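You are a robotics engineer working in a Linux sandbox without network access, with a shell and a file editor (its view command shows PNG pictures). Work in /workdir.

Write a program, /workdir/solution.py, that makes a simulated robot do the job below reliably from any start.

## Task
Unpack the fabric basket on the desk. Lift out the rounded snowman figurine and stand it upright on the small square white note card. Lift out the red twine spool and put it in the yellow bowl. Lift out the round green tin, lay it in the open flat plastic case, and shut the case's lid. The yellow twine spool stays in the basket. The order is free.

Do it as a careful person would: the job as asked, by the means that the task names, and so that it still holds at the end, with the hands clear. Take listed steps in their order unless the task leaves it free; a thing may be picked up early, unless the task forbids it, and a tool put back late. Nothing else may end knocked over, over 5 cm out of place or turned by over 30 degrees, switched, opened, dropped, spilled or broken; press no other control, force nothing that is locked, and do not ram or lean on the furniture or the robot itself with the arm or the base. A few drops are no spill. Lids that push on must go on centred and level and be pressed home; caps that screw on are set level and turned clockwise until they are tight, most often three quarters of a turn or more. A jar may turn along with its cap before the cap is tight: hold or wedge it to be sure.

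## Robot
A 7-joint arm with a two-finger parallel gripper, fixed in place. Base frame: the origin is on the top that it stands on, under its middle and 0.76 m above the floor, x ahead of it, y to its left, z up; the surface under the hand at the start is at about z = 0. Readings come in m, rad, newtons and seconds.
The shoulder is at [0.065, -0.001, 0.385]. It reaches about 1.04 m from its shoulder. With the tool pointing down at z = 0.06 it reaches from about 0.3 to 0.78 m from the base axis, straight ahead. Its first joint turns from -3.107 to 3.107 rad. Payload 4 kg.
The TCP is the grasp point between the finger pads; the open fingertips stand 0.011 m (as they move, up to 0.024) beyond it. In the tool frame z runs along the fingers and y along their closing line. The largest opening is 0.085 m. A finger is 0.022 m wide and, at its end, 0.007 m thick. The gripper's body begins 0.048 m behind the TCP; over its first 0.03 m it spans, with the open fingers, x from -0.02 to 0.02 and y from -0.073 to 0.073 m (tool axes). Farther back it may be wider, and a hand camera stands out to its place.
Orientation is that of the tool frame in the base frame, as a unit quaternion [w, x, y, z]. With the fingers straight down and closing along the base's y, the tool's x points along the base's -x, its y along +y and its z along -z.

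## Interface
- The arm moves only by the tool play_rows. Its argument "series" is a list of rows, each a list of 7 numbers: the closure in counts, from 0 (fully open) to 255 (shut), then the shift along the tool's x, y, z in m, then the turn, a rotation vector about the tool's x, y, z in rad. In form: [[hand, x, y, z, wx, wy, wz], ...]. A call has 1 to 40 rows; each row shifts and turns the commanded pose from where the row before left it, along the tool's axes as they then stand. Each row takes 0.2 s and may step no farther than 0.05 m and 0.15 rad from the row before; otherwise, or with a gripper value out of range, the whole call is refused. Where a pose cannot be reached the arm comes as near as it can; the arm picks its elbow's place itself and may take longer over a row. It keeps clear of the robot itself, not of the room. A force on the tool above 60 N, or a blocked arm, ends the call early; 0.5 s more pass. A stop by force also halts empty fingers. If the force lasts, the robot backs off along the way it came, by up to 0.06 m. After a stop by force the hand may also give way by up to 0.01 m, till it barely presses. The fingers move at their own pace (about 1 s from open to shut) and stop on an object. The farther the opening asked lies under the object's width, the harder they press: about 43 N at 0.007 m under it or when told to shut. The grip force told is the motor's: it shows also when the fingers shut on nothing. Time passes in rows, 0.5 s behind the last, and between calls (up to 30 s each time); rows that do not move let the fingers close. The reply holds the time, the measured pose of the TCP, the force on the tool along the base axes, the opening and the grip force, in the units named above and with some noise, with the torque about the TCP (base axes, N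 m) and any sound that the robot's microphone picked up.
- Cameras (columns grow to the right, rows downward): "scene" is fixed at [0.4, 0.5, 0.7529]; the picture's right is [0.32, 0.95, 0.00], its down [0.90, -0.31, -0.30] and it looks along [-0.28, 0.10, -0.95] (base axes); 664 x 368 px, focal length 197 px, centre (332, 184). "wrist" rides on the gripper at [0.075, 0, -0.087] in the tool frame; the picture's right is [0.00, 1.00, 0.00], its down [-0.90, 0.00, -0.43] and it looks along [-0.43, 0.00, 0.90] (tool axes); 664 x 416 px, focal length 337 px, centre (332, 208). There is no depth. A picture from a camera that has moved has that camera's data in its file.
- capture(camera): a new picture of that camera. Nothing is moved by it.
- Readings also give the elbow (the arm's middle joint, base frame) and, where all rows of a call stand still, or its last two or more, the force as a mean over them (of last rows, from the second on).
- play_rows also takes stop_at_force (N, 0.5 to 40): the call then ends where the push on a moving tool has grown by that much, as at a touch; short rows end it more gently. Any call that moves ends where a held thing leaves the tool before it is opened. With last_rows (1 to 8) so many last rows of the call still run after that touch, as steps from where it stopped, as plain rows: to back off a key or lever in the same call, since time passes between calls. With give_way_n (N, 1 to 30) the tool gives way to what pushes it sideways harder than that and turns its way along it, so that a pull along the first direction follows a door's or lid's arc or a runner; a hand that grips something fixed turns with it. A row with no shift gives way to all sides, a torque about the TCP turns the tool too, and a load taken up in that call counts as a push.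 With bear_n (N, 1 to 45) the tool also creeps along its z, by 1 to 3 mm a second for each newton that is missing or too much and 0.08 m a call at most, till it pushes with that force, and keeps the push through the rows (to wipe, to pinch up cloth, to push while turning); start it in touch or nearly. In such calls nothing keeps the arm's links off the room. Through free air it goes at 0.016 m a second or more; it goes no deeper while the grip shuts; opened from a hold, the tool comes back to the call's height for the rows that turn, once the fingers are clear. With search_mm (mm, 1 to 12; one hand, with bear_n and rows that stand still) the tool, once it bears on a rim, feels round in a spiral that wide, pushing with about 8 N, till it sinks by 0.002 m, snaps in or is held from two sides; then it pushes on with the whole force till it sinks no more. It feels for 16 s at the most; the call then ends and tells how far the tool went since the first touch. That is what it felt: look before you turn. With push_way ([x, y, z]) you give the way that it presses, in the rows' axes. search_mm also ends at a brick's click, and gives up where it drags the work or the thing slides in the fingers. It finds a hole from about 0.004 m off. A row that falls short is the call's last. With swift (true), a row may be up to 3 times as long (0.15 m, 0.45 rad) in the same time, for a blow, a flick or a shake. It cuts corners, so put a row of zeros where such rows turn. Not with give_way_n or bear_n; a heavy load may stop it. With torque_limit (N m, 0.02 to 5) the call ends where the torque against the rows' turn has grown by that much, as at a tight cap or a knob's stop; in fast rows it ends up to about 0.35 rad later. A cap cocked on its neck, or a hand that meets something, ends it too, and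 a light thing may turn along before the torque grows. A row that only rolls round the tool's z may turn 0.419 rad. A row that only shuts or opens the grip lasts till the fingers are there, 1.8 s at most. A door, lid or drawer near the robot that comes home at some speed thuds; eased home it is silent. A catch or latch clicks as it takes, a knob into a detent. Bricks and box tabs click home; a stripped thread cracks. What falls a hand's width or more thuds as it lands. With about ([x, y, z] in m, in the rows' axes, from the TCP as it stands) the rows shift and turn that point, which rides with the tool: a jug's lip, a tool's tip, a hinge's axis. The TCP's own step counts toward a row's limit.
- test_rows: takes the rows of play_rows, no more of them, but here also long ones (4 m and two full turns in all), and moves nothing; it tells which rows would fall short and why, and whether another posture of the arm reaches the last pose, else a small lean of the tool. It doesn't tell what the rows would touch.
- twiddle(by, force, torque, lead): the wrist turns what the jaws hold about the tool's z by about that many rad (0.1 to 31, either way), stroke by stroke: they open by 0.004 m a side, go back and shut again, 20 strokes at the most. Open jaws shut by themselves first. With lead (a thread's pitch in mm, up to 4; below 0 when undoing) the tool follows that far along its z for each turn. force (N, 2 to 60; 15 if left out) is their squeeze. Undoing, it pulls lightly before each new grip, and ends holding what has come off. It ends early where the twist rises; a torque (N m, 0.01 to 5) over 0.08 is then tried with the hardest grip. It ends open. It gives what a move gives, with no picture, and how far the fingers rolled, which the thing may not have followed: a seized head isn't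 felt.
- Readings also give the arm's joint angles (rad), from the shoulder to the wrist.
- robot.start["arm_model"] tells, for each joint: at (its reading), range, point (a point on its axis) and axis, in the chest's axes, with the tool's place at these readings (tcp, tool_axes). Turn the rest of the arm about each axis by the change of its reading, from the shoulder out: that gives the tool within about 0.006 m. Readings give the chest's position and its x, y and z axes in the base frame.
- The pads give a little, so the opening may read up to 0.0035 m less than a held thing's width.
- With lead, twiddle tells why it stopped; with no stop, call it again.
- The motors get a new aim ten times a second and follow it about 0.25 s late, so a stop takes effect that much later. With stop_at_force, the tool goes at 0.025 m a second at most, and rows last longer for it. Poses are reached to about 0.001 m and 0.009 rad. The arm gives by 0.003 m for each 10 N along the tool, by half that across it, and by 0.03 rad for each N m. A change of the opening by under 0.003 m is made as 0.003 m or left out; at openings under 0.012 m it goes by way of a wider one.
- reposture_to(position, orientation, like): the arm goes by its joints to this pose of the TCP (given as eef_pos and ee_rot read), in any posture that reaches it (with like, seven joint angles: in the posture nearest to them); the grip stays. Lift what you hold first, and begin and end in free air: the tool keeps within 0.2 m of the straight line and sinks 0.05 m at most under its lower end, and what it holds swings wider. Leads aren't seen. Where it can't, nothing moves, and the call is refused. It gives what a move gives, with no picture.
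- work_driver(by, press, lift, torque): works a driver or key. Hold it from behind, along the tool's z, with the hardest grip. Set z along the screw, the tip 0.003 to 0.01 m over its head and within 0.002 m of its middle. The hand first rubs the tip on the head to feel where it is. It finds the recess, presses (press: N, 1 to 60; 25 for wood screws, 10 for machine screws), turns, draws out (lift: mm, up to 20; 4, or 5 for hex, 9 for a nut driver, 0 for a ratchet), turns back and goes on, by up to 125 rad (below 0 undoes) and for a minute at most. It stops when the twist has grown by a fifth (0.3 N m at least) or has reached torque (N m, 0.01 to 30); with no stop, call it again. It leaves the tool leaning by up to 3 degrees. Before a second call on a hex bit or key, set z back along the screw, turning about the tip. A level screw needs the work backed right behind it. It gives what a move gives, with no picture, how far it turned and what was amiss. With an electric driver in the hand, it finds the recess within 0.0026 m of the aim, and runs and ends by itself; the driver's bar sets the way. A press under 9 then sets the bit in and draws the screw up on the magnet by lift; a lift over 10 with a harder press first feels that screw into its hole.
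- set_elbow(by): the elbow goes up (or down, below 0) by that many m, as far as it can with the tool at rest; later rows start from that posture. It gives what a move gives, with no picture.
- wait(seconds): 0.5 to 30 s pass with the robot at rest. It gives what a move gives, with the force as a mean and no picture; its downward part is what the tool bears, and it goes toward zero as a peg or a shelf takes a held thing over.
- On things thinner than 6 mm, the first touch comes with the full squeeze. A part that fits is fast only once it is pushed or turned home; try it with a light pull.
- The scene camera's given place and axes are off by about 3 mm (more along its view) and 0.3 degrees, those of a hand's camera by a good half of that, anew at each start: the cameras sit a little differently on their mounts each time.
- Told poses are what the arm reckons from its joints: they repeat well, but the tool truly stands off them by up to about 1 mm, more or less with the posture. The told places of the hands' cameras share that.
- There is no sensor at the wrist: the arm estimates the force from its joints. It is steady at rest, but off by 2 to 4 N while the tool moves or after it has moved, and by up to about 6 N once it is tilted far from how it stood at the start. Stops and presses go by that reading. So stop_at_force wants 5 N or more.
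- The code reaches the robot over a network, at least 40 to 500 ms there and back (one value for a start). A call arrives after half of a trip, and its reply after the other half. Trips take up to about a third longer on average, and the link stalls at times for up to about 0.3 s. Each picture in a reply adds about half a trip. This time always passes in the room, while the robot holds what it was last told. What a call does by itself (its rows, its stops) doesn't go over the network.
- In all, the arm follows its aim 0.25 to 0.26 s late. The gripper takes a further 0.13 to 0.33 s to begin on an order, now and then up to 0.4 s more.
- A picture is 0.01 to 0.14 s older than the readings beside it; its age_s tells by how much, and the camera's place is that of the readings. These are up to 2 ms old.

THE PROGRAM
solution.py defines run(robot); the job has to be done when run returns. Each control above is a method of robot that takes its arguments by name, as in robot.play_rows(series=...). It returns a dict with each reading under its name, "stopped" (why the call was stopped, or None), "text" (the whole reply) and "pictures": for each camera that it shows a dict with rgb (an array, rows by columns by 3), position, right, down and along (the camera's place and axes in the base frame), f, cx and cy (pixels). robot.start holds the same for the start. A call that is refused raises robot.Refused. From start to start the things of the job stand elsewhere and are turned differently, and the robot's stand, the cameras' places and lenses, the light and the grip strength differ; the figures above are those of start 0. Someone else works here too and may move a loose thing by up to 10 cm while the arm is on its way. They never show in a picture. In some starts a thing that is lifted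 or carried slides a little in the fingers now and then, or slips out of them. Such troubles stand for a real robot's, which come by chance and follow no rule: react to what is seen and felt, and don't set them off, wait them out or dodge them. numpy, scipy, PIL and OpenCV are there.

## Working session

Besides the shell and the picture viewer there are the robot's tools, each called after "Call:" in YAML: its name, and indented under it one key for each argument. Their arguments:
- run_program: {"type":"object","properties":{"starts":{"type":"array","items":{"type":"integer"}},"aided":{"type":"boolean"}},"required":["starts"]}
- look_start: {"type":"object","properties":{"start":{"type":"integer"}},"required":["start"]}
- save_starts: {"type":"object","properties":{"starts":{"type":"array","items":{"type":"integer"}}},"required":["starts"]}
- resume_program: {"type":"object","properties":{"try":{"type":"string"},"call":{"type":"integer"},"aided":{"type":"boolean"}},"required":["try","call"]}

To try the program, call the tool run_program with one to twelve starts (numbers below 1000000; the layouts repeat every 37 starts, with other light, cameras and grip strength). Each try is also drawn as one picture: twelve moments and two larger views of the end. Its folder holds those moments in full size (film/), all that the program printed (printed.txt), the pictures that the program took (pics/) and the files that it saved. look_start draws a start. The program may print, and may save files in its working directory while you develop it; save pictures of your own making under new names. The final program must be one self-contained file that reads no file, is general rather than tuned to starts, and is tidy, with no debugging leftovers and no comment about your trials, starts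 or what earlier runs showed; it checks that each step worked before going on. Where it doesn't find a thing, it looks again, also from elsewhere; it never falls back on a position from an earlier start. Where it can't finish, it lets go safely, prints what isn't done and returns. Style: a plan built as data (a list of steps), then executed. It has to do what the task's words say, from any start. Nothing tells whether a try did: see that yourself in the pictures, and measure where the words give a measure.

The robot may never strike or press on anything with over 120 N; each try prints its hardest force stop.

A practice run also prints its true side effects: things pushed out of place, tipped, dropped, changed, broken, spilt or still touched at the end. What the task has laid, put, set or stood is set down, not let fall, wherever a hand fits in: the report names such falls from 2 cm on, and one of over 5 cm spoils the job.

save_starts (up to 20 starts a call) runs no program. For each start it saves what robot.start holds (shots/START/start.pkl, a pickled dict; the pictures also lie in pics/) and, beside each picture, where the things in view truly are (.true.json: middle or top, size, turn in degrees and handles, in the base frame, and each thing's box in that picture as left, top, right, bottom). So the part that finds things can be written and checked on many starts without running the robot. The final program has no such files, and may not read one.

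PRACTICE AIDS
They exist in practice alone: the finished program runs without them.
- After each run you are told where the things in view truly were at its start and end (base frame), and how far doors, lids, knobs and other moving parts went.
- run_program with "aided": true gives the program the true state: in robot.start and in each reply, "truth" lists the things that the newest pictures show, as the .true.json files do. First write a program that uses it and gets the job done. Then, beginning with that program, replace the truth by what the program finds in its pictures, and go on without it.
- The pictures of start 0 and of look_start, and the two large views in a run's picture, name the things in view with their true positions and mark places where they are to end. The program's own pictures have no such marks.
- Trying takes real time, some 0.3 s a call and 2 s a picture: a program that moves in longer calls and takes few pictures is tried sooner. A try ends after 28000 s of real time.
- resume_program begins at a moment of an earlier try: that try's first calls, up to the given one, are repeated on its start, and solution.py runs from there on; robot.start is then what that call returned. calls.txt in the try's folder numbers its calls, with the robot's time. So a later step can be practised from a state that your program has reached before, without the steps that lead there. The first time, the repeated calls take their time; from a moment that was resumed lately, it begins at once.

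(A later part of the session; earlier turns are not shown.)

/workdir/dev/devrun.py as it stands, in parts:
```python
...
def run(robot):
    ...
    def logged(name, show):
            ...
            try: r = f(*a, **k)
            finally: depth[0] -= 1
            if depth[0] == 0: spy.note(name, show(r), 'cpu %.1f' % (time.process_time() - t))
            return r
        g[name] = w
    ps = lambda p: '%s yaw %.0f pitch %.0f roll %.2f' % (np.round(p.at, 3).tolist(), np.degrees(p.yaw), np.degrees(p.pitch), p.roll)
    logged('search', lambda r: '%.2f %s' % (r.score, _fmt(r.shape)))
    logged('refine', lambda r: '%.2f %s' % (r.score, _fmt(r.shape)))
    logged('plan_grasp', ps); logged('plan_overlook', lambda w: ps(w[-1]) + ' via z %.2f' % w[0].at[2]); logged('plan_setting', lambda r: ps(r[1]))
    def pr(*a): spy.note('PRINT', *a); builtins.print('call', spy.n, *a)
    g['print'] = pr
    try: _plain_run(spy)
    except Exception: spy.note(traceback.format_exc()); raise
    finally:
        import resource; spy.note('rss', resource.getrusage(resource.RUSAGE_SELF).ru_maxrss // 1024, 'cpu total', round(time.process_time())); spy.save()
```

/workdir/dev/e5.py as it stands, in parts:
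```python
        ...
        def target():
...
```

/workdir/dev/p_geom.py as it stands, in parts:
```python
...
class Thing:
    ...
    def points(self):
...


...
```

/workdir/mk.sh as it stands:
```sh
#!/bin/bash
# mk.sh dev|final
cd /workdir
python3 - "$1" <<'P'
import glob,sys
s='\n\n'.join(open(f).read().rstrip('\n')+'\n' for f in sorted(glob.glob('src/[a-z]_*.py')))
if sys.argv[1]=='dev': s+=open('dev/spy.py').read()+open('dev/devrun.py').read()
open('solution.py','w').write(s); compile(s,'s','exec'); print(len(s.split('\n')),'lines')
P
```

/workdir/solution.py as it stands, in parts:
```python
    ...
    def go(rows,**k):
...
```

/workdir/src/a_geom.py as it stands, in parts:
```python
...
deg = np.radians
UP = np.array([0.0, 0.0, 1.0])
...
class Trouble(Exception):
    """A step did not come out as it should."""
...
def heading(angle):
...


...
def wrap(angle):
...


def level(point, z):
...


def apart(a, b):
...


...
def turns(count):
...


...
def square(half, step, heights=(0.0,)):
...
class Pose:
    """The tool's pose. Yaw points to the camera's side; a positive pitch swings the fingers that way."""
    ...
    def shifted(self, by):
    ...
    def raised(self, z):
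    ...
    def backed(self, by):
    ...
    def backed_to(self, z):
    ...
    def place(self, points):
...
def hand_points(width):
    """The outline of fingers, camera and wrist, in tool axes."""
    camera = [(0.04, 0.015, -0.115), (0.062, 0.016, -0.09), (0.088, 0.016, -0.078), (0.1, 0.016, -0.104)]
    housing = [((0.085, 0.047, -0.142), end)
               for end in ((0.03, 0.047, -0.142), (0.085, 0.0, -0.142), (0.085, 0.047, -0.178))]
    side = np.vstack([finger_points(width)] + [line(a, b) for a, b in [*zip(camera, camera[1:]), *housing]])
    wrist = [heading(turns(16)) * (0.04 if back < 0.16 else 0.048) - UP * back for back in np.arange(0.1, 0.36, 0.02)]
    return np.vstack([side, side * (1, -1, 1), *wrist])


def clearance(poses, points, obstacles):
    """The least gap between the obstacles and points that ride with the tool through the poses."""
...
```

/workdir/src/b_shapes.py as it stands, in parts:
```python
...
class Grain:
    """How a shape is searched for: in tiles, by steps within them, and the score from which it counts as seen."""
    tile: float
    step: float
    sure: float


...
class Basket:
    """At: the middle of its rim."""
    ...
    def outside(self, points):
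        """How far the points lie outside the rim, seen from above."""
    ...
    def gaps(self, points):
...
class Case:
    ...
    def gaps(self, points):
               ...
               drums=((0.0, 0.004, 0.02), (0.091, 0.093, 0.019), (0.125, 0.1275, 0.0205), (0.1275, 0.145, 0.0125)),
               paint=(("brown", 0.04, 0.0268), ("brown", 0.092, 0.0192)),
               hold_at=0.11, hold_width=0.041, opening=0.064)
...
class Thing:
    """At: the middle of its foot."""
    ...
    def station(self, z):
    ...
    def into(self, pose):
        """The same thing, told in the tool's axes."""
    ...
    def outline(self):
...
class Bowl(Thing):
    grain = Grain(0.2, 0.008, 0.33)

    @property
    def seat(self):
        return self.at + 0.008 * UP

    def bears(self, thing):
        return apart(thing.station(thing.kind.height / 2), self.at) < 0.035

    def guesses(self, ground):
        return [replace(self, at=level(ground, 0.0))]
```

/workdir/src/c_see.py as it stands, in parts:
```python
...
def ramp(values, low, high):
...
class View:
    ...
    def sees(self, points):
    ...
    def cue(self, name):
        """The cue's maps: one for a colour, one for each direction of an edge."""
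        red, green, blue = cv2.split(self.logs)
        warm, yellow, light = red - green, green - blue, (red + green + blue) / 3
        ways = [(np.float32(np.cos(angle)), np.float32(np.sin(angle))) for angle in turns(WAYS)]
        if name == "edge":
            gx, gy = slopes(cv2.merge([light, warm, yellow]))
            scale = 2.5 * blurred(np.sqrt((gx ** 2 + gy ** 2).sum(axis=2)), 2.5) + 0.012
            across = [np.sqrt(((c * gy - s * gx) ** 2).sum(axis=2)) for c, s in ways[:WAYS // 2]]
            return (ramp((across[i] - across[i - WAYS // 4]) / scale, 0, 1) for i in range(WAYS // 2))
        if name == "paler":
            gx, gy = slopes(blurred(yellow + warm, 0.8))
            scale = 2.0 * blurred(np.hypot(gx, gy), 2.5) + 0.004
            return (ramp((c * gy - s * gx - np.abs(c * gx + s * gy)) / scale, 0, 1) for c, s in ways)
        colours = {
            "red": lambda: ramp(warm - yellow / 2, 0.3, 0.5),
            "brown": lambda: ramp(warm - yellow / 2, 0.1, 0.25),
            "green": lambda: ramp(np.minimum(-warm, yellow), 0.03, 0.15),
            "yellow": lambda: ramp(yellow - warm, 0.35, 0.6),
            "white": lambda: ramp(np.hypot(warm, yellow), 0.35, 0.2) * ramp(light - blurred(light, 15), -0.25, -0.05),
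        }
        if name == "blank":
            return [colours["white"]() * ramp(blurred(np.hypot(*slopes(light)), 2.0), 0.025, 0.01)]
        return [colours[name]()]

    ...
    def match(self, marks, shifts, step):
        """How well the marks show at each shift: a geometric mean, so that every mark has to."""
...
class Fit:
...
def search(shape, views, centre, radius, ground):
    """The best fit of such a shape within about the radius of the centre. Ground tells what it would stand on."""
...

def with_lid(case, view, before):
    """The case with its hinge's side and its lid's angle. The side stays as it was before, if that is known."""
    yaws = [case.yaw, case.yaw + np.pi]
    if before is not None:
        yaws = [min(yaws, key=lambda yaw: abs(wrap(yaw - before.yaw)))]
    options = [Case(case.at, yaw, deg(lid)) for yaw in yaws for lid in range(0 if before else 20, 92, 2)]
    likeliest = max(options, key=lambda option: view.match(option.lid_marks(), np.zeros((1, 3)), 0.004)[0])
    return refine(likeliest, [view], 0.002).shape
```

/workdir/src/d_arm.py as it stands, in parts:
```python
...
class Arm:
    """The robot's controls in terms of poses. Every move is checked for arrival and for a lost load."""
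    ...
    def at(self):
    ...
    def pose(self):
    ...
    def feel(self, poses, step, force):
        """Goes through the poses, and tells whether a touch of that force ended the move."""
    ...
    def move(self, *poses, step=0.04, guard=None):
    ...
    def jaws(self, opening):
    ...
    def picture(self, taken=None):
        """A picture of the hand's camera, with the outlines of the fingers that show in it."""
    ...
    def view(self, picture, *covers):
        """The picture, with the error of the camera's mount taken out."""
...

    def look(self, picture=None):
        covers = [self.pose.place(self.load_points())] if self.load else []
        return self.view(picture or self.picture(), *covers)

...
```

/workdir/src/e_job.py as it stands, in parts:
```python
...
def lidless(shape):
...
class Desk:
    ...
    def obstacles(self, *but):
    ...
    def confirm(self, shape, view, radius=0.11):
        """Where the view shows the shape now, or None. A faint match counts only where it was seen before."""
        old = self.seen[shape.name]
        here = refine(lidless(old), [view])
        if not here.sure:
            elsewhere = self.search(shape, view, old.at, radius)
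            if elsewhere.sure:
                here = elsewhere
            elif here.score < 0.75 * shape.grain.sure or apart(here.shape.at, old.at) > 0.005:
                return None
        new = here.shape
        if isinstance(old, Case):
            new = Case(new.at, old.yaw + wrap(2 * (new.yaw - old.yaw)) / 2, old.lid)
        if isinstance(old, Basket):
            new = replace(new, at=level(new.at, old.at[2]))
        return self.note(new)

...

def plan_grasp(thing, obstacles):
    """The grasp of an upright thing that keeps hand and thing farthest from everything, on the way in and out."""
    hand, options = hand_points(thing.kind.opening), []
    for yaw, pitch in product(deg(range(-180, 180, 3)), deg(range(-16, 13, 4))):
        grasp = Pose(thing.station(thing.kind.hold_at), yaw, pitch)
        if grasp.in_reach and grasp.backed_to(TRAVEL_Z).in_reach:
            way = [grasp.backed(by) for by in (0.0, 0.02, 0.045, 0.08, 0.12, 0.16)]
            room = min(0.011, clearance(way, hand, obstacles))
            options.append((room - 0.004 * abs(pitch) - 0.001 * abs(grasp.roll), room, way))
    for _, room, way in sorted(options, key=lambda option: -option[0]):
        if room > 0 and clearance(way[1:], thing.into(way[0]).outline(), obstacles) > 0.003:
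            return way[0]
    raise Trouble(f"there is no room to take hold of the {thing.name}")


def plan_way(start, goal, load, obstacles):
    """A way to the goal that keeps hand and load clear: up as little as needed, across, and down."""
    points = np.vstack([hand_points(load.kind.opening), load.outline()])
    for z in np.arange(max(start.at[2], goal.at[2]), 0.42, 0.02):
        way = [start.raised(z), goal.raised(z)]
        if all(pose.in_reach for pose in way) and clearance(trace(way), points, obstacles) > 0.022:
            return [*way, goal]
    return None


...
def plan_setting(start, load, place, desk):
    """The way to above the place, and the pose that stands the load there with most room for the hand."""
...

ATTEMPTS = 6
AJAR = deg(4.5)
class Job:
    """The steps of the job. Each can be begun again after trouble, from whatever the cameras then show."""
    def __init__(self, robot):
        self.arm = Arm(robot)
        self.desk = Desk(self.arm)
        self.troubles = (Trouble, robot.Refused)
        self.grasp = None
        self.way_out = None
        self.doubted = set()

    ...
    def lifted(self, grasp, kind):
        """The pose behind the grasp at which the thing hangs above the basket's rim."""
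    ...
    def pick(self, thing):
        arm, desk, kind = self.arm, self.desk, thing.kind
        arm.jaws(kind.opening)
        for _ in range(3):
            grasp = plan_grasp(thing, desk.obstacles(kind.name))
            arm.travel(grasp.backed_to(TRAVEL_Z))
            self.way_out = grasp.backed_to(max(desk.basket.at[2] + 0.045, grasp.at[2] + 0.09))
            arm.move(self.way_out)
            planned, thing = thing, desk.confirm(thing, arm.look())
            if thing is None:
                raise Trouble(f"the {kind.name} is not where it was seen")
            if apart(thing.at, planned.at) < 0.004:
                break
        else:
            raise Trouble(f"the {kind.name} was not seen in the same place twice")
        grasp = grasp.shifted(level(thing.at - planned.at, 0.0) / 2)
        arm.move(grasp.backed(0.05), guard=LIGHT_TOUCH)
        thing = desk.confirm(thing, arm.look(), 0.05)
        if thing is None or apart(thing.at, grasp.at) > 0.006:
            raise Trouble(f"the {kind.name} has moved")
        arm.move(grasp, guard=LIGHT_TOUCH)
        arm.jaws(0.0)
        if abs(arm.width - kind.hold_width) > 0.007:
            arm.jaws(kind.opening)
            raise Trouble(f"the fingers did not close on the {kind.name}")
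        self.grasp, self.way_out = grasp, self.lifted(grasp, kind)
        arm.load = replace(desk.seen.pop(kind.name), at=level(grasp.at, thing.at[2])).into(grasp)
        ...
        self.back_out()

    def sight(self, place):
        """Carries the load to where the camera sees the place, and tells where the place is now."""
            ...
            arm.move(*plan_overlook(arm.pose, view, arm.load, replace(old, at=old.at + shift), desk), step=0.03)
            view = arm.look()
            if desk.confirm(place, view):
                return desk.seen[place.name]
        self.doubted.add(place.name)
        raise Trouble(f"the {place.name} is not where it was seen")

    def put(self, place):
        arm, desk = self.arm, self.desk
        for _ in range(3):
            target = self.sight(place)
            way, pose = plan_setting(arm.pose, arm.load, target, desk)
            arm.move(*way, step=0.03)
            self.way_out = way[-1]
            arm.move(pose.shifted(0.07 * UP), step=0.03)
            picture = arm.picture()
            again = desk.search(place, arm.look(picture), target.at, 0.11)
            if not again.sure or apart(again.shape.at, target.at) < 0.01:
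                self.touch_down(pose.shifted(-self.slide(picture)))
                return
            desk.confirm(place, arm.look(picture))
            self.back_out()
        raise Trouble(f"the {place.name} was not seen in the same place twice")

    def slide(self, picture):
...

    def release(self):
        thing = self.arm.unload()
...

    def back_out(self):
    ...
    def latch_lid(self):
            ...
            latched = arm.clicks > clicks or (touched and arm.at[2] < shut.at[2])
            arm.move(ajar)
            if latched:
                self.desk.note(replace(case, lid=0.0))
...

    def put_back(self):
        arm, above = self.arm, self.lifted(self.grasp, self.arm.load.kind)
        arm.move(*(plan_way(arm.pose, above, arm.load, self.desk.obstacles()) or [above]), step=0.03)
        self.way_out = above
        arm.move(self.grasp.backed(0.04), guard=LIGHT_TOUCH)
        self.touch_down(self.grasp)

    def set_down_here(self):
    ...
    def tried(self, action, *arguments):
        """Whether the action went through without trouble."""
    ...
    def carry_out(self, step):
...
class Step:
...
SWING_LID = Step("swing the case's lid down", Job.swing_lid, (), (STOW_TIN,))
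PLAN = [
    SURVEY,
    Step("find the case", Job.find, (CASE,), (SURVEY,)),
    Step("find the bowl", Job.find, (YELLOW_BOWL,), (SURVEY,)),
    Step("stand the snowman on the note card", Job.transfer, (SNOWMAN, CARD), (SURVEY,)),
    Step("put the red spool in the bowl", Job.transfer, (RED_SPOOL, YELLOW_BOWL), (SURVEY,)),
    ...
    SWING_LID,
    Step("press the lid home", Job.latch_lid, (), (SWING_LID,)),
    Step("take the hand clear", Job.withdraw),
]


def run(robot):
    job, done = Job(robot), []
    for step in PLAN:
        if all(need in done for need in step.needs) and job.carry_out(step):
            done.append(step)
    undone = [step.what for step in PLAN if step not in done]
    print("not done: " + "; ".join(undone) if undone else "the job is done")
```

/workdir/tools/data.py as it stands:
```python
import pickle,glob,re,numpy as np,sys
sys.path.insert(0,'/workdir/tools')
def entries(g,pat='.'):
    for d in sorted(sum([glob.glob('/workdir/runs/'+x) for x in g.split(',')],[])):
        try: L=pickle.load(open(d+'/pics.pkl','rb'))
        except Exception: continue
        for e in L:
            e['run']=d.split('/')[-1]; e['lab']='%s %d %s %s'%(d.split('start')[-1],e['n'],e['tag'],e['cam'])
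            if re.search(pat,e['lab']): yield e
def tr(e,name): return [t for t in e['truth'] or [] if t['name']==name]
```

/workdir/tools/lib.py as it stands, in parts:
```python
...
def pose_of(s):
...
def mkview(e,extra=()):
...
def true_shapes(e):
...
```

```bash
cd /workdir && cat src/a_geom.py src/b_shapes.py src/c_see.py src/d_arm.py > solution.py && cat >> solution.py <<'E'

def run(robot):
    arm = Arm(robot); arm.opening = 0.067
    B = np.array([0.3255, 0.141, 0.0]); U, V = heading(deg(135.)), heading(deg(45.))
    arm.move(arm.pose.raised(0.24))
    def probe(tag, u, v, yaw, top, low):
        p = Pose(level(B + u * U + v * V, top), deg(yaw), 0.0)
        arm.move(arm.pose.raised(max(top, arm.at[2])), p.raised(max(top, arm.at[2])), p, step=0.02)
        arm.jaws(arm.opening) if False else None
        t = arm.feel([p.raised(low)], 0.004, 6)
        d = arm.at - B
        print(tag, 'u %.4f v %.4f z %.4f' % (d @ U, d @ V, arm.at[2]), 'touch' if t else '-')
        arm.move(p, step=0.02)
    for v in (0.039, 0.042, 0.046, 0.052, 0.058, 0.064, 0.070):
        probe('back', -0.022, v, -135, 0.17 if v < 0.06 else 0.225, 0.09 if v < 0.05 else 0.1)
    arm.move(arm.pose.raised(0.25)); arm.jaws(0.0)
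    for v in (0.074, 0.078, 0.082, 0.086):
        probe('tips', -0.0, v, -135, 0.23, 0.205)
E
```

```text
(no output)
```

Call:
resume_program:
  try: "013_start74"
  call: 64

```text
start 74: the program ran to its end; ended at 238 s after 36 calls; force stops 0; side effects: none; picture: runs/015_start74/film.png
truly, at the start (base frame, m): snowman figurine middle [0.389, 0.134, 0.109], turned 135.0 degrees; note card middle [0.569, 0.138, 0.0], turned 170.0 degrees; twine spool middle [0.325, 0.205, 0.068], turned 135.0 degrees; glazed bowl middle [0.546, 0.259, 0.026], turned -44.0 degrees; ring tin middle [0.269, 0.141, 0.049], turned 135.0 degrees; project case top [0.179, 0.422, 0.003], turned 45.0 degrees; project case lid middle [0.114, 0.487, 0.163], turned to 80.0 degrees (shut 0.0, open 88.0); fabric basket middle [0.325, 0.141, 0.113], turned 135.0 degrees; plush panda middle [0.489, 0.695, 0.395]; grey curtain middle [0.041, 0.513, 0.672], its own corners [[-0.183, 0.315, 0.041], [0.237, 0.723, 0.037], [0.192, 0.699, 1.305], [-0.144, 0.363, 1.305]], 3% lying open; tab box middle [0.421, 0.35, 0.028], turned 55.0 degrees; project case middle [0.179, 0.422, 0.025], turned 45.0 degrees; paper pad middle [0.158, 0.401, 0.01], turned 51.0 degrees; pocket folder middle [0.311, 0.149, 0.028], turned 52.0 degrees; pocket folder middle [0.315, 0.159, 0.022], turned 48.0 degrees; pearl pack middle [0.26, 0.503, 0.009], turned 45.0 degrees
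truly, at the end (base frame, m): snowman figurine middle [0.568, 0.138, 0.073], turned 140.0 degrees; note card middle [0.569, 0.138, 0.0], turned 170.0 degrees; twine spool middle [0.374, 0.156, 0.068], turned 134.0 degrees; glazed bowl middle [0.546, 0.259, 0.026], turned -44.0 degrees; ring tin middle [0.27, 0.142, 0.049], turned 135.0 degrees; project case top [0.179, 0.422, 0.003], turned 45.0 degrees; project case lid middle [0.114, 0.487, 0.163], turned to 80.0 degrees (shut 0.0, open 88.0); fabric basket middle [0.327, 0.141, 0.113], turned 135.0 degrees; twine spool middle [0.327, 0.071, 0.068], turned 135.0 degrees; pocket folder middle [0.313, 0.149, 0.028], turned 52.0 degrees; pocket folder middle [0.315, 0.159, 0.022], turned 48.0 degrees; pocket folder middle [0.333, 0.163, 0.016], turned 44.0 degrees; pocket folder middle [0.329, 0.173, 0.01], turned 50.0 degrees; pocket folder middle [0.332, 0.184, 0.004], turned 42.0 degrees; tab box middle [0.421, 0.35, 0.028], turned 55.0 degrees; project case middle [0.179, 0.422, 0.025], turned 45.0 degrees
truly, parts that move: project case lid turns from 0 (shut) to 88 (open) degrees: 80 at the start, 80 to 80 on the way, 80 at the end
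back u -0.0221 v 0.0385 z 0.0890 -
back u -0.0222 v 0.0420 z 0.1121 touch
back u -0.0222 v 0.0465 z 0.1118 touch
back u -0.0228 v 0.0527 z 0.1121 touch
back u -0.0224 v 0.0590 z 0.1120 touch
back u -0.0223 v 0.0635 z 0.1650 touch
back u -0.0218 v 0.0697 z 0.1671 touch
tips u 0.0004 v 0.0744 z 0.2055 -
tips u -0.0003 v 0.0785 z 0.2045 -
tips u -0.0006 v 0.0820 z 0.2053 -
tips u -0.0004 v 0.0858 z 0.2046 -
```

```bash
cd /workdir && python3 - <<'E'
p='src/a_geom.py'; s=open(p).read()
s=s.replace('''    wrist = [heading(turns(16)) * (0.04 if back < 0.16 else 0.048) - UP * back for back in np.arange(0.1, 0.36, 0.02)]
''','''    wrist = [heading(turns(24)) * (0.056 if back < 0.16 else 0.048) - UP * back for back in np.arange(0.084, 0.36, 0.025)]
''')
open(p,'w').write(s)
E
python3 tools/c1.py | cut -c5-120 | grep -o '^start.. [0-9.]*\|basket [^|]*' | paste -sd' ' | sed 's/start/\nstart/g' | awk 'NR%2==0'; python3 tools/n.py 013_start86 30 44 | cut -c1-100
cat > tools/sn.py <<'E'
exec(open('/workdir/tools/lib.py').read())
T={};F={}
for e in entries(sys.argv[1],'survey_basket wrist|find_thing|v1 wrist|find |pick:snow|over snow|near snow'):
    S=true_shapes(e)
    if 'basket' not in S or e['state']['grip_force']>5: continue
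    b=S['basket']; v=mkview(e); g=lambda p:level(p,0.037)
    if 'snowman' in S and b.outside(S['snowman'].at)<0:
        f=search(S['snowman'],[v],b.at,0.085,g); ok=apart(f.shape.at,S['snowman'].at)<0.008
        k='top' if e['state']['eef_pos'][2]>0.3 else 'over' if e['state']['eef_pos'][2]>0.22 else 'near'
        T.setdefault(k,[]).append(round(f.score,2) if ok else -round(f.score,2))
    elif e['state']['eef_pos'][2]>0.3:
        f=search(Thing(SNOWMAN,UP),[v],b.at,0.085,g)
        on=[k for k in ('tin','red spool','yellow spool') if k in S and apart(S[k].at,f.shape.at)<0.045]
        F.setdefault(on[0] if on else 'free',[]).append(round(f.score,2))
for k in T: print(k,len(T[k]),sorted(T[k])[:14],np.median(T[k]))
for k in F: print('false',k,len(F[k]),sorted(F[k])[-8:])
E
python3 tools/sn.py '009*,010*,011*,012*,013*'
```

```text
start74 0.12 basket 0.0080 @[-0.054  0.014 -0.084]  
start74 0.1 basket -0.0041 @[-0.056  0.    -0.084]  
start80 0.12 basket 0.0067 @[-0.014 -0.067 -0.074]  
start80 0.1 basket -0.0002 @[-0.048 -0.028 -0.084]  
start80 0.17 basket 0.0058 @[-0.014 -0.069 -0.033] 
start80 0.15 basket -0.0020 @[-0.014 -0.072 -0.039] 
start80 0.11 basket -0.0060 @[-0.056  0.    -0.084] 
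start74 0.12 basket 0.0121 @[-0.054 -0.014 -0.084]  
start74 0.1 basket 0.0027 @[-0.054 -0.014 -0.084]  
start80 0.12 basket 0.0108 @[-0.014  0.067 -0.074]  
start80 0.1 basket 0.0069 @[-0.048 -0.028 -0.084]  
start80 0.17 
start80 0.13 basket 0.0134 @[-0.014  0.072 -0.039] 
start80 0.064 basket 0.0069 @[-0.014  0.
86 30 put:card/sight:card
    plan_overlook [0.475,0.174,0.338] yaw 6 pitch 12 roll -0.30 via z 0.34
86 32 put:card/sight:card
    refine 0.69 note card [0.5339,0.1733,0.0] yaw 80.0
    note note card [0.5339,0.1733,0.0] yaw 80.0
    plan_setting [0.534,0.173,0.11] yaw 6 pitch 12 roll -0.25
86 35 put:card
    search 0.31 note card [0.65,0.261,0.0] yaw 133.1
    refine 0.42 snowman [0.5282,0.1728,0.0595]
86 37 put:card/touch_down
    note snowman [0.5338,0.1727,0.0]
86 43 check:snowman:
    refine 0.43 snowman [0.5398,0.1727,0.0]
    note snowman [0.5398,0.1727,0.0]
    refine 0.06 note card [0.5356,0.171,0.0] yaw 69.8
    search 0.35 note card [0.518,0.1156,0.0] yaw 43.4
top 81 [0.37, 0.38, 0.39, 0.39, 0.41, 0.41, 0.41, 0.41, 0.41, 0.42, 0.42, 0.42, 0.42, 0.42] 0.46
over 28 [-0.26, 0.25, 0.26, 0.26, 0.27, 0.29, 0.29, 0.31, 0.33, 0.33, 0.35, 0.36, 0.36, 0.37] 0.38
near 22 [0.35, 0.38, 0.39, 0.39, 0.39, 0.41, 0.42, 0.42, 0.43, 0.43, 0.44, 0.44, 0.51, 0.52] 0.44
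false red spool 26 [0.29, 0.29, 0.3, 0.3, 0.3, 0.3, 0.31, 0.31]
false tin 25 [0.15, 0.15, 0.15, 0.15, 0.15, 0.15, 0.15, 0.15]
```

```bash
cd /workdir && cat > tools/sl.py <<'E'
exec(open('/workdir/tools/lib.py').read())
first={}
for e in entries(sys.argv[1],'wrist'):
    st=e['state']
    if st['grip_force']<5 or st['grip_width']<0.015: continue
    p=pose_of(st)
    for t in e['truth'] or []:
        if t['name'] in ('snowman figurine','twine spool','ring tin') and np.linalg.norm(np.array(t['centre'])-p.at)<0.075:
            d=np.array(t['centre'])-p.at; rel=np.array([d@heading(p.yaw),d@heading(p.yaw-np.pi/2),d[2]])
            nom={'snowman figurine':-0.038,'twine spool':-0.011,'ring tin':-0.012}[t['name']]
            if abs(rel[2]-nom)>0.006 or np.hypot(*rel[:2])>0.004 or t['tilt']>3:
                k=(e['run'],t['name'],tuple((rel/0.004).round()))
                if k not in first: first[k]=1; print(e['lab'][:28],t['name'][:7],(1000*(rel-[0,0,nom])).round(),'tilt',t['tilt'],'w',st['grip_width'],'g',st['grip_force'])
E
python3 tools/sl.py '009*,010*,011*,012*,013*'; python3 tools/t.py 013_start74 '^(2[5-9]|3[0-9]|4[01]) ' pwx 16
```

```text
74 34 put:card/sight:card wr snowman [ -1.  -0. -15.] tilt 1 w 0.0408 g 20.9
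74 25 pick:snowman [0.3476,0.1291,0.35] w0.0643 
74 26 pick:snowman [0.369,0.131,0.2439] w0.0643 
74 28 pick:snowman [0.3806,0.1326,0.2002] w0.0643 
74 30 pick:snowman [0.3893,0.1333,0.1502] w0.0643 
74 31 pick:snowman [0.3894,0.1333,0.1505] w0.0408 
74 32 pick:snowman [0.3899,0.1331,0.1612] w0.0408 
74 33 pick:snowman [0.349,0.13,0.3452] w0.0408 
74 35 put:card/sight:car [0.5107,0.1362,0.3459] w0.0408 
74 37 put:card [0.5699,0.1368,0.3456] w0.0408 
74 38 put:card [0.5708,0.1374,0.1801] w0.0404 
74 40 put:card/touch_dow [0.569,0.1368,0.1375] w0.0404 
74 41 put:card/touch_dow [0.5699,0.1383,0.1255] w0.0404 stopped in row 6: FORCE
```

```bash
cd /workdir && python3 - <<'E'
p='src/b_shapes.py'; s=open(p).read()
s=s.replace('''paint=(("brown", 0.04, 0.0268), ("brown", 0.092, 0.0192)),''','''paint=(("brown", 0.04, 0.0268), ("brown", 0.092, 0.0192), ("grey", 0.145, 0.008), ("grey", 0.1275, 0.017)),''')
open(p,'w').write(s)
p='src/c_see.py'; s=open(p).read()
s=s.replace('''            "white": lambda:''','''            "grey": lambda: ramp(np.hypot(warm, yellow), 0.3, 0.15),
            "white": lambda:''')
open(p,'w').write(s)
E
python3 tools/sn.py '009*,010*,011*,012*,013*'
```

```text
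top 81 [0.42, 0.43, 0.43, 0.44, 0.44, 0.44, 0.44, 0.44, 0.45, 0.45, 0.45, 0.45, 0.45, 0.45] 0.49
over 28 [0.37, 0.37, 0.37, 0.37, 0.38, 0.39, 0.39, 0.4, 0.42, 0.42, 0.44, 0.44, 0.45, 0.46] 0.46499999999999997
near 22 [0.41, 0.45, 0.45, 0.45, 0.45, 0.46, 0.46, 0.47, 0.47, 0.48, 0.49, 0.49, 0.51, 0.53] 0.49
false tin 51 [0.27, 0.27, 0.27, 0.27, 0.27, 0.27, 0.27, 0.27]
```

```bash
cd /workdir && python3 - <<'E'
p='src/e_job.py'; s=open(p).read()
a=s.index('def plan_grasp('); b=s.index('def plan_way(')
s=s[:a]+'''def plan_grasp(thing, obstacles, failed):
    """The grasp that keeps hand and thing farthest from everything on the way in and out, unlike the failed ones."""
    hand = hand_points(thing.kind.opening)

    def room(grasp, step):
        way = [grasp.backed(by) for by in np.arange(0.0, 0.19, step)]
        return min(0.011, clearance(way, hand, obstacles),
                   clearance(way[1:], thing.into(grasp).outline(), obstacles) + 0.003 if step < 0.02 else 1.0)

    def merit(grasp, step):
        alike = sum(np.exp(-(wrap(grasp.yaw - old.yaw) / 0.3) ** 2 - ((grasp.pitch - old.pitch) / 0.1) ** 2)
                    for old in failed if apart(old.at, grasp.at) < 0.01)
        return room(grasp, step) - 0.004 * abs(grasp.pitch) - 0.001 * abs(grasp.roll) - 0.005 * alike

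    grasps = [Pose(thing.station(thing.kind.hold_at), yaw, pitch)
              for yaw, pitch in product(deg(range(-180, 180, 3)), deg(range(-20, 17, 4)))]
    grasps = [grasp for grasp in grasps if grasp.in_reach and grasp.backed_to(TRAVEL_Z).in_reach]
    likely = sorted(grasps, key=lambda grasp: -merit(grasp, 0.045))[:60]
    best = max(likely, key=lambda grasp: merit(grasp, 0.008), default=None)
    if best is None or room(best, 0.008) < -0.002:
        raise Trouble(f"there is no room to take hold of the {thing.name}")
    return best


'''+s[b:]
open(p,'w').write(s)
E
cat > tools/mc.py <<'E'
exec(open('/workdir/tools/lib.py').read())
rng=np.random.default_rng(int(sys.argv[2]) if len(sys.argv)>2 else 0)
def scene(c):
    b=Basket(np.array([*c,.196]),deg(135)); T=lambda k,d:Thing(k,np.array([c[0]+d[0],c[1]+d[1],.037]))
    return b,dict(sn=T(SNOWMAN,(.064,-.007)),red=T(RED_SPOOL,(0,.063)),tin=T(TIN,(-.056,0)),yel=T(YELLOW_SPOOL,(0,-.071)))
def rm(g,t,ob): return clearance([g.backed(x) for x in np.arange(0,.19,.005)],hand_points(t.kind.opening),ob)
for c in ((.255,.212),(.325,.141),(.431,.177),(.29,.32)):
    b,S=scene(c); o=[]
    for n,rest in (('sn','red tin yel'),('red','tin yel'),('tin','yel')):
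        ob=[b]+[S[k] for k in rest.split()]; t0=time.process_time(); g=plan_grasp(S[n],ob,[]); o.append('%s %d/%d %.1fmm %.1fs'%(n,np.degrees(g.yaw),round(np.degrees(g.pitch)),1000*rm(g,S[n],ob),time.process_time()-t0))
    print(c,o)
for n,rest in (('sn','red tin yel'),('red','tin yel'),('tin','yel')):
    R=[]
    while len(R)<int(sys.argv[1]):
        b,S=scene([(.255,.212),(.325,.141),(.431,.177),(.36,.247)][len(R)%4]); t=replace(S[n],at=S[n].at+heading(rng.uniform(0,6.3))*rng.uniform(.03,.1)); ob=[b]+[S[k] for k in rest.split()]
        if min(o.gaps(t.outline()).min() for o in ob)<0.004 or b.outside(t.at)>0: continue
        try: g=plan_grasp(t,ob,[]); R.append(round(1000*rm(g,t,ob)))
        except Trouble: R.append(-99)
    print(n,sorted(R))
E
python3 tools/mc.py 30
```

```text
(0.255, 0.212) ['sn 6/16 11.4mm 2.0s', 'red -102/-12 11.2mm 1.7s', 'tin 6/-8 5.8mm 1.0s']
(0.325, 0.141) ['sn 6/16 11.4mm 2.0s', 'red -102/-12 11.2mm 1.6s', 'tin 6/-8 5.8mm 0.9s']
(0.431, 0.177) ['sn 6/16 11.4mm 2.0s', 'red -102/-12 11.2mm 1.7s', 'tin 6/-8 5.8mm 1.3s']
(0.29, 0.32) ['sn 6/16 11.4mm 2.0s', 'red -102/-12 11.2mm 1.6s', 'tin 6/-8 5.8mm 1.3s']
sn [10, 11, 12, 12, 12, 13, 13, 15, 16, 16, 16, 17, 18, 19, 19, 19, 20, 21, 22, 22, 23, 25, 27, 27, 27, 28, 29, 29, 29, 29]
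red [4, 5, 6, 6, 8, 9, 9, 11, 11, 11, 11, 11, 11, 11, 11, 11, 11, 11, 11, 11, 11, 12, 12, 12, 12, 12, 12, 12, 13, 13]
tin [9, 11, 11, 11, 11, 11, 11, 11, 11, 11, 12, 12, 12, 12, 12, 12, 12, 12, 12, 12, 12, 12, 12, 12, 13, 13, 13, 13, 13, 13]
```

```bash
cd /workdir && python3 - <<'E'
p='src/e_job.py'; s=open(p).read()
def rep(a,b):
    global s
    assert s.count(a)==1,(s.count(a),a)
    s=s.replace(a,b)
rep('''    hand = hand_points(thing.kind.opening)

    def room(grasp, step):
        way = [grasp.backed(by) for by in np.arange(0.0, 0.19, step)]
        return min(0.011, clearance(way, hand, obstacles),
                   clearance(way[1:], thing.into(grasp).outline(), obstacles) + 0.003 if step < 0.02 else 1.0)
''','''    hand, outline = hand_points(thing.kind.opening), thing.outline()

    def room(grasp, step):
        way = [grasp.backed(by) for by in np.arange(0.0, 0.19, step)]
        load = (outline - grasp.at) @ grasp.axes
        return min(0.011, clearance(way, hand, obstacles), clearance(way[1:], load, obstacles) + 0.003)
''')
rep('''            elsewhere = self.search(shape, view, old.at, radius)
            if elsewhere.sure:
                here = elsewhere
            elif here.score < 0.75 * shape.grain.sure or apart(here.shape.at, old.at) > 0.005:
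                return None
''','''            here = max(here, self.search(shape, view, old.at, radius))
        if not here.sure and (here.score < 0.7 * shape.grain.sure or apart(here.shape.at, old.at) > 0.005):
            return None
''')
rep('''        self.grasp = None
        self.way_out = None
''','''        self.grasps = []
        self.way_out = None
''')
rep('grasp = plan_grasp(thing, desk.obstacles(kind.name))','grasp = plan_grasp(thing, desk.obstacles(kind.name), self.grasps)')
rep('''        grasp = grasp.shifted(level(thing.at - planned.at, 0.0) / 2)
''','''        grasp = grasp.shifted(level(thing.at - planned.at, 0.0) / 2)
        self.grasps.append(grasp)
''')
rep('self.grasp, self.way_out = grasp, self.lifted(grasp, kind)','self.way_out = self.lifted(grasp, kind)')
rep('''        arm, above = self.arm, self.lifted(self.grasp, self.arm.load.kind)
''','''        arm, grasp = self.arm, self.grasps[-1]
        above = self.lifted(grasp, arm.load.kind)
''')
rep('''        arm.move(self.grasp.backed(0.04), guard=LIGHT_TOUCH)
        self.touch_down(self.grasp)
''','''        arm.move(grasp.backed(0.04), guard=LIGHT_TOUCH)
        self.touch_down(grasp)
''')
a=s.index('            picture = arm.picture()\n            again'); b=s.index('    def release(self)')
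s=s[:a]+'''            view = arm.look()
            again = desk.search(place, view, target.at, 0.11)
            if not again.sure or apart(again.shape.at, target.at) < 0.01:
                self.touch_down(pose)
                return
            desk.confirm(place, view)
            self.back_out()
        raise Trouble(f"the {place.name} was not seen in the same place twice")

    def touch_down(self, pose):
        """Lowers the load until it stands, and lets go. It touches early if it has slid down in the fingers."""
        arm, kind, way = self.arm, self.arm.load.kind, [pose, pose.shifted(-0.022 * UP)]
        touched = arm.feel(way, 0.003, 6)
        if touched and arm.at[2] > pose.at[2] + 0.006:
            touched = arm.feel(way, 0.002, 6)
        if not touched or arm.at[2] - pose.at[2] > kind.height - kind.hold_at + 0.018:
            raise Trouble(f"the {kind.name} did not come to stand where it should")
        self.release()

'''+s[b:]
rep('''            arm.move(ajar)
            if latched:''','''            arm.feel([ajar.shifted(0.008 * UP)], 0.02, None)
            if latched:''')
rep('''    Step("press the lid home", Job.latch_lid, (), (SWING_LID,)),
    Step("take the hand clear", Job.withdraw),
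]
''','''    Step("press the lid home", Job.latch_lid, (), (SWING_LID,)),
]
''')
rep('''    job, done = Job(robot), []
    for step in PLAN:
        if all(need in done for need in step.needs) and job.carry_out(step):
            done.append(step)
''','''    """Goes through the plan, and then once more through what is left of it."""
    job, done = Job(robot), set()
    for step in 2 * PLAN:
        if step not in done and done.issuperset(step.needs) and job.carry_out(step):
            done.add(step)
    job.tried(Job.withdraw)
''')
rep('ATTEMPTS = 6','ATTEMPTS = 5')
open(p,'w').write(s)
E
grep -n "class Job" -A12 src/e_job.py | head -20; ./mk.sh dev; python3 tools/mc.py 0
```

```text
247:class Job:
248-    """The steps of the job. Each can be begun again after trouble, from whatever the cameras then show."""
249-
250-    def __init__(self, robot):
251-        self.arm = Arm(robot)
252-        self.desk = Desk(self.arm)
253-        self.troubles = (Trouble, robot.Refused)
254-        self.grasps = []
255-        self.way_out = None
256-        self.doubted = set()
257-
258-    def survey(self):
259-        self.desk.survey_basket()
1312 lines
(0.255, 0.212) ['sn 6/16 11.4mm 2.6s', 'red -102/-12 11.2mm 2.2s', 'tin 6/-8 5.8mm 1.2s']
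(0.325, 0.141) ['sn 6/16 11.4mm 2.6s', 'red -102/-12 11.2mm 2.2s', 'tin 6/-8 5.8mm 1.1s']
(0.431, 0.177) ['sn 6/16 11.4mm 2.5s', 'red -102/-12 11.2mm 2.1s', 'tin 6/-8 5.8mm 1.6s']
(0.29, 0.32) ['sn 6/16 11.4mm 2.5s', 'red -102/-12 11.2mm 2.3s', 'tin 6/-8 5.8mm 1.7s']
sn []
red []
tin []
```

```bash
cd /workdir && python3 - <<'E'
p='src/c_see.py'; s=open(p).read()
s=s.replace('''def with_lid(case''','''def glimpse(shape, view):
    """How well the part of the shape that is in sight shows at its place."""
    marks = []
    for mark in shape.marks(view.eye):
        seen = view.sees(mark.points)
        if seen.sum() > 2:
            tangents = None if mark.tangents is None else mark.tangents[seen]
            marks.append(replace(mark, points=mark.points[seen], tangents=tangents, weight=mark.weight * seen.mean()))
    return Fit(view.match(marks, square(0.004, 0.001), 0.002).max() if marks else 0.0, shape)


def with_lid(case''')
open(p,'w').write(s)
E
cat > tools/gl.py <<'E'
exec(open('/workdir/tools/lib.py').read())
rng=np.random.default_rng(0); R={}; last={}
for e in entries(sys.argv[1],'wrist'):
    S=true_shapes(e); K=last.setdefault(e['run'],{}); K.update({k:S[k] for k in ('note card','bowl','case') if k in S})
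    m=re.search(r'held3 (\w+)| put:(\w+) wrist',e['lab'])
    if not m: continue
    kind,pl={'s':(SNOWMAN,'note card'),'red':(RED_SPOOL,'bowl'),'ring':(TIN,'case'),'card':(SNOWMAN,'note card'),'bowl':(RED_SPOOL,'bowl'),'case':(TIN,'case'),'snowman':(SNOWMAN,'note card')}[m[1] or m[2]]
    p=pose_of(e['state']); v=mkview(e,[Thing(kind,p.at-UP*kind.hold_at).outline()]); s=lidless(K[pl])
    if pl=='note card' and abs(p.yaw)>1.5: continue
    r=R.setdefault(pl,([],[])); r[0].append(round(float(glimpse(s,v).score),2))
    for i in range(12): r[1].append(round(float(glimpse(replace(s,at=s.at+heading(rng.uniform(0,6.3))*rng.uniform(.025,.1)),v).score),2))
for k,(a,b) in R.items(): print(k,sorted(a),'\n   false',np.percentile(b,[50,80,90,95,100]))
E
python3 tools/gl.py '009*,010*,011*,012*,013*'
```

```text
note card [0.33, 0.55, 0.57, 0.58, 0.6, 0.62, 0.67, 0.7, 0.73, 0.73, 0.75, 0.78] 
   false [0.15 0.2  0.21 0.23 0.36]
bowl [0.65, 0.67, 0.69, 0.7, 0.7, 0.71, 0.71, 0.72, 0.72, 0.72, 0.73, 0.73, 0.74, 0.74, 0.75, 0.75, 0.76, 0.76, 0.78, 0.78, 0.79, 0.84] 
   false [0.33 0.39 0.42 0.44 0.57]
case [0.41, 0.47, 0.48, 0.49, 0.52, 0.53, 0.54, 0.54, 0.56, 0.57, 0.58, 0.59, 0.6, 0.61, 0.61, 0.61, 0.63, 0.64, 0.64, 0.64, 0.66, 0.67] 
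   false [0.29  0.374 0.43  0.47  0.65 ]
```

```bash
cd /workdir && python3 - <<'E'
def edit(p,*pairs):
    s=open(p).read()
    for a,b in pairs:
        assert s.count(a)==1,(s.count(a),a)
        s=s.replace(a,b)
    open(p,'w').write(s)
edit('src/b_shapes.py',
('''    """How a shape is searched for: in tiles, by steps within them, and the score from which it counts as seen."""
    tile: float
    step: float
    sure: float
''','''    """How a shape is searched for: in tiles, by steps within them, and the scores from which it counts as seen."""
    tile: float
    step: float
    sure: float
    sure_in_part: float = 0.45
'''),('Grain(0.2, 0.008, 0.33)','Grain(0.2, 0.008, 0.33, 0.58)'))
edit('src/c_see.py',
('''def glimpse(shape, view):
    """How well the part of the shape that is in sight shows at its place."""''','''def glimpsed(shape, view):
    """Whether the part of the shape that is in sight shows at its place."""'''),
('''    return Fit(view.match(marks, square(0.004, 0.001), 0.002).max() if marks else 0.0, shape)''','''    return bool(marks) and view.match(marks, square(0.004, 0.001), 0.002).max() >= shape.grain.sure_in_part'''))
s=open('src/e_job.py').read(); a=s.index('    def put(self, place)'); b=s.index('    def touch_down(')
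s=s[:a]+'''    def put(self, place):
        """Sets the load on the place. If the last look from just above leaves a doubt, it looks from higher again."""
        arm, doubtful = self.arm, None
        for _ in range(3):
            target = self.sight(place)
            way, pose = plan_setting(arm.pose, arm.load, target, self.desk)
            arm.move(*way, step=0.03)
            self.way_out = way[-1]
            arm.move(pose.shifted(0.07 * UP), step=0.03)
            if glimpsed(lidless(target), arm.look()) or (doubtful and apart(doubtful.at, target.at) < 0.005):
                self.touch_down(pose)
                return
            doubtful = target
            self.back_out()
        raise Trouble(f"the {place.name} was not seen in the same place twice")

'''+s[b:]
open('src/e_job.py','w').write(s)
edit('src/e_job.py',
('''        self.grasps = []
''','''        self.grasp = None
        self.failed_grasps = []
'''),
('desk.obstacles(kind.name), self.grasps)','desk.obstacles(kind.name), self.failed_grasps)'),
('self.grasps.append(grasp)','self.failed_grasps.append(grasp)'),
('        self.way_out = self.lifted(grasp, kind)','        self.grasp, self.way_out = self.failed_grasps.pop(), self.lifted(grasp, kind)'),
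('self.arm, self.grasps[-1]','self.arm, self.grasp'))
edit('src/d_arm.py',('''    def look(self, picture=None):''','''    def look(self):'''),('picture or self.picture()','self.picture()'))
edit('dev/devrun.py',("    logged('plan_grasp', ps);","    logged('glimpsed', str); logged('plan_grasp', ps);"))
E
./mk.sh dev
```

```text
1324 lines
```

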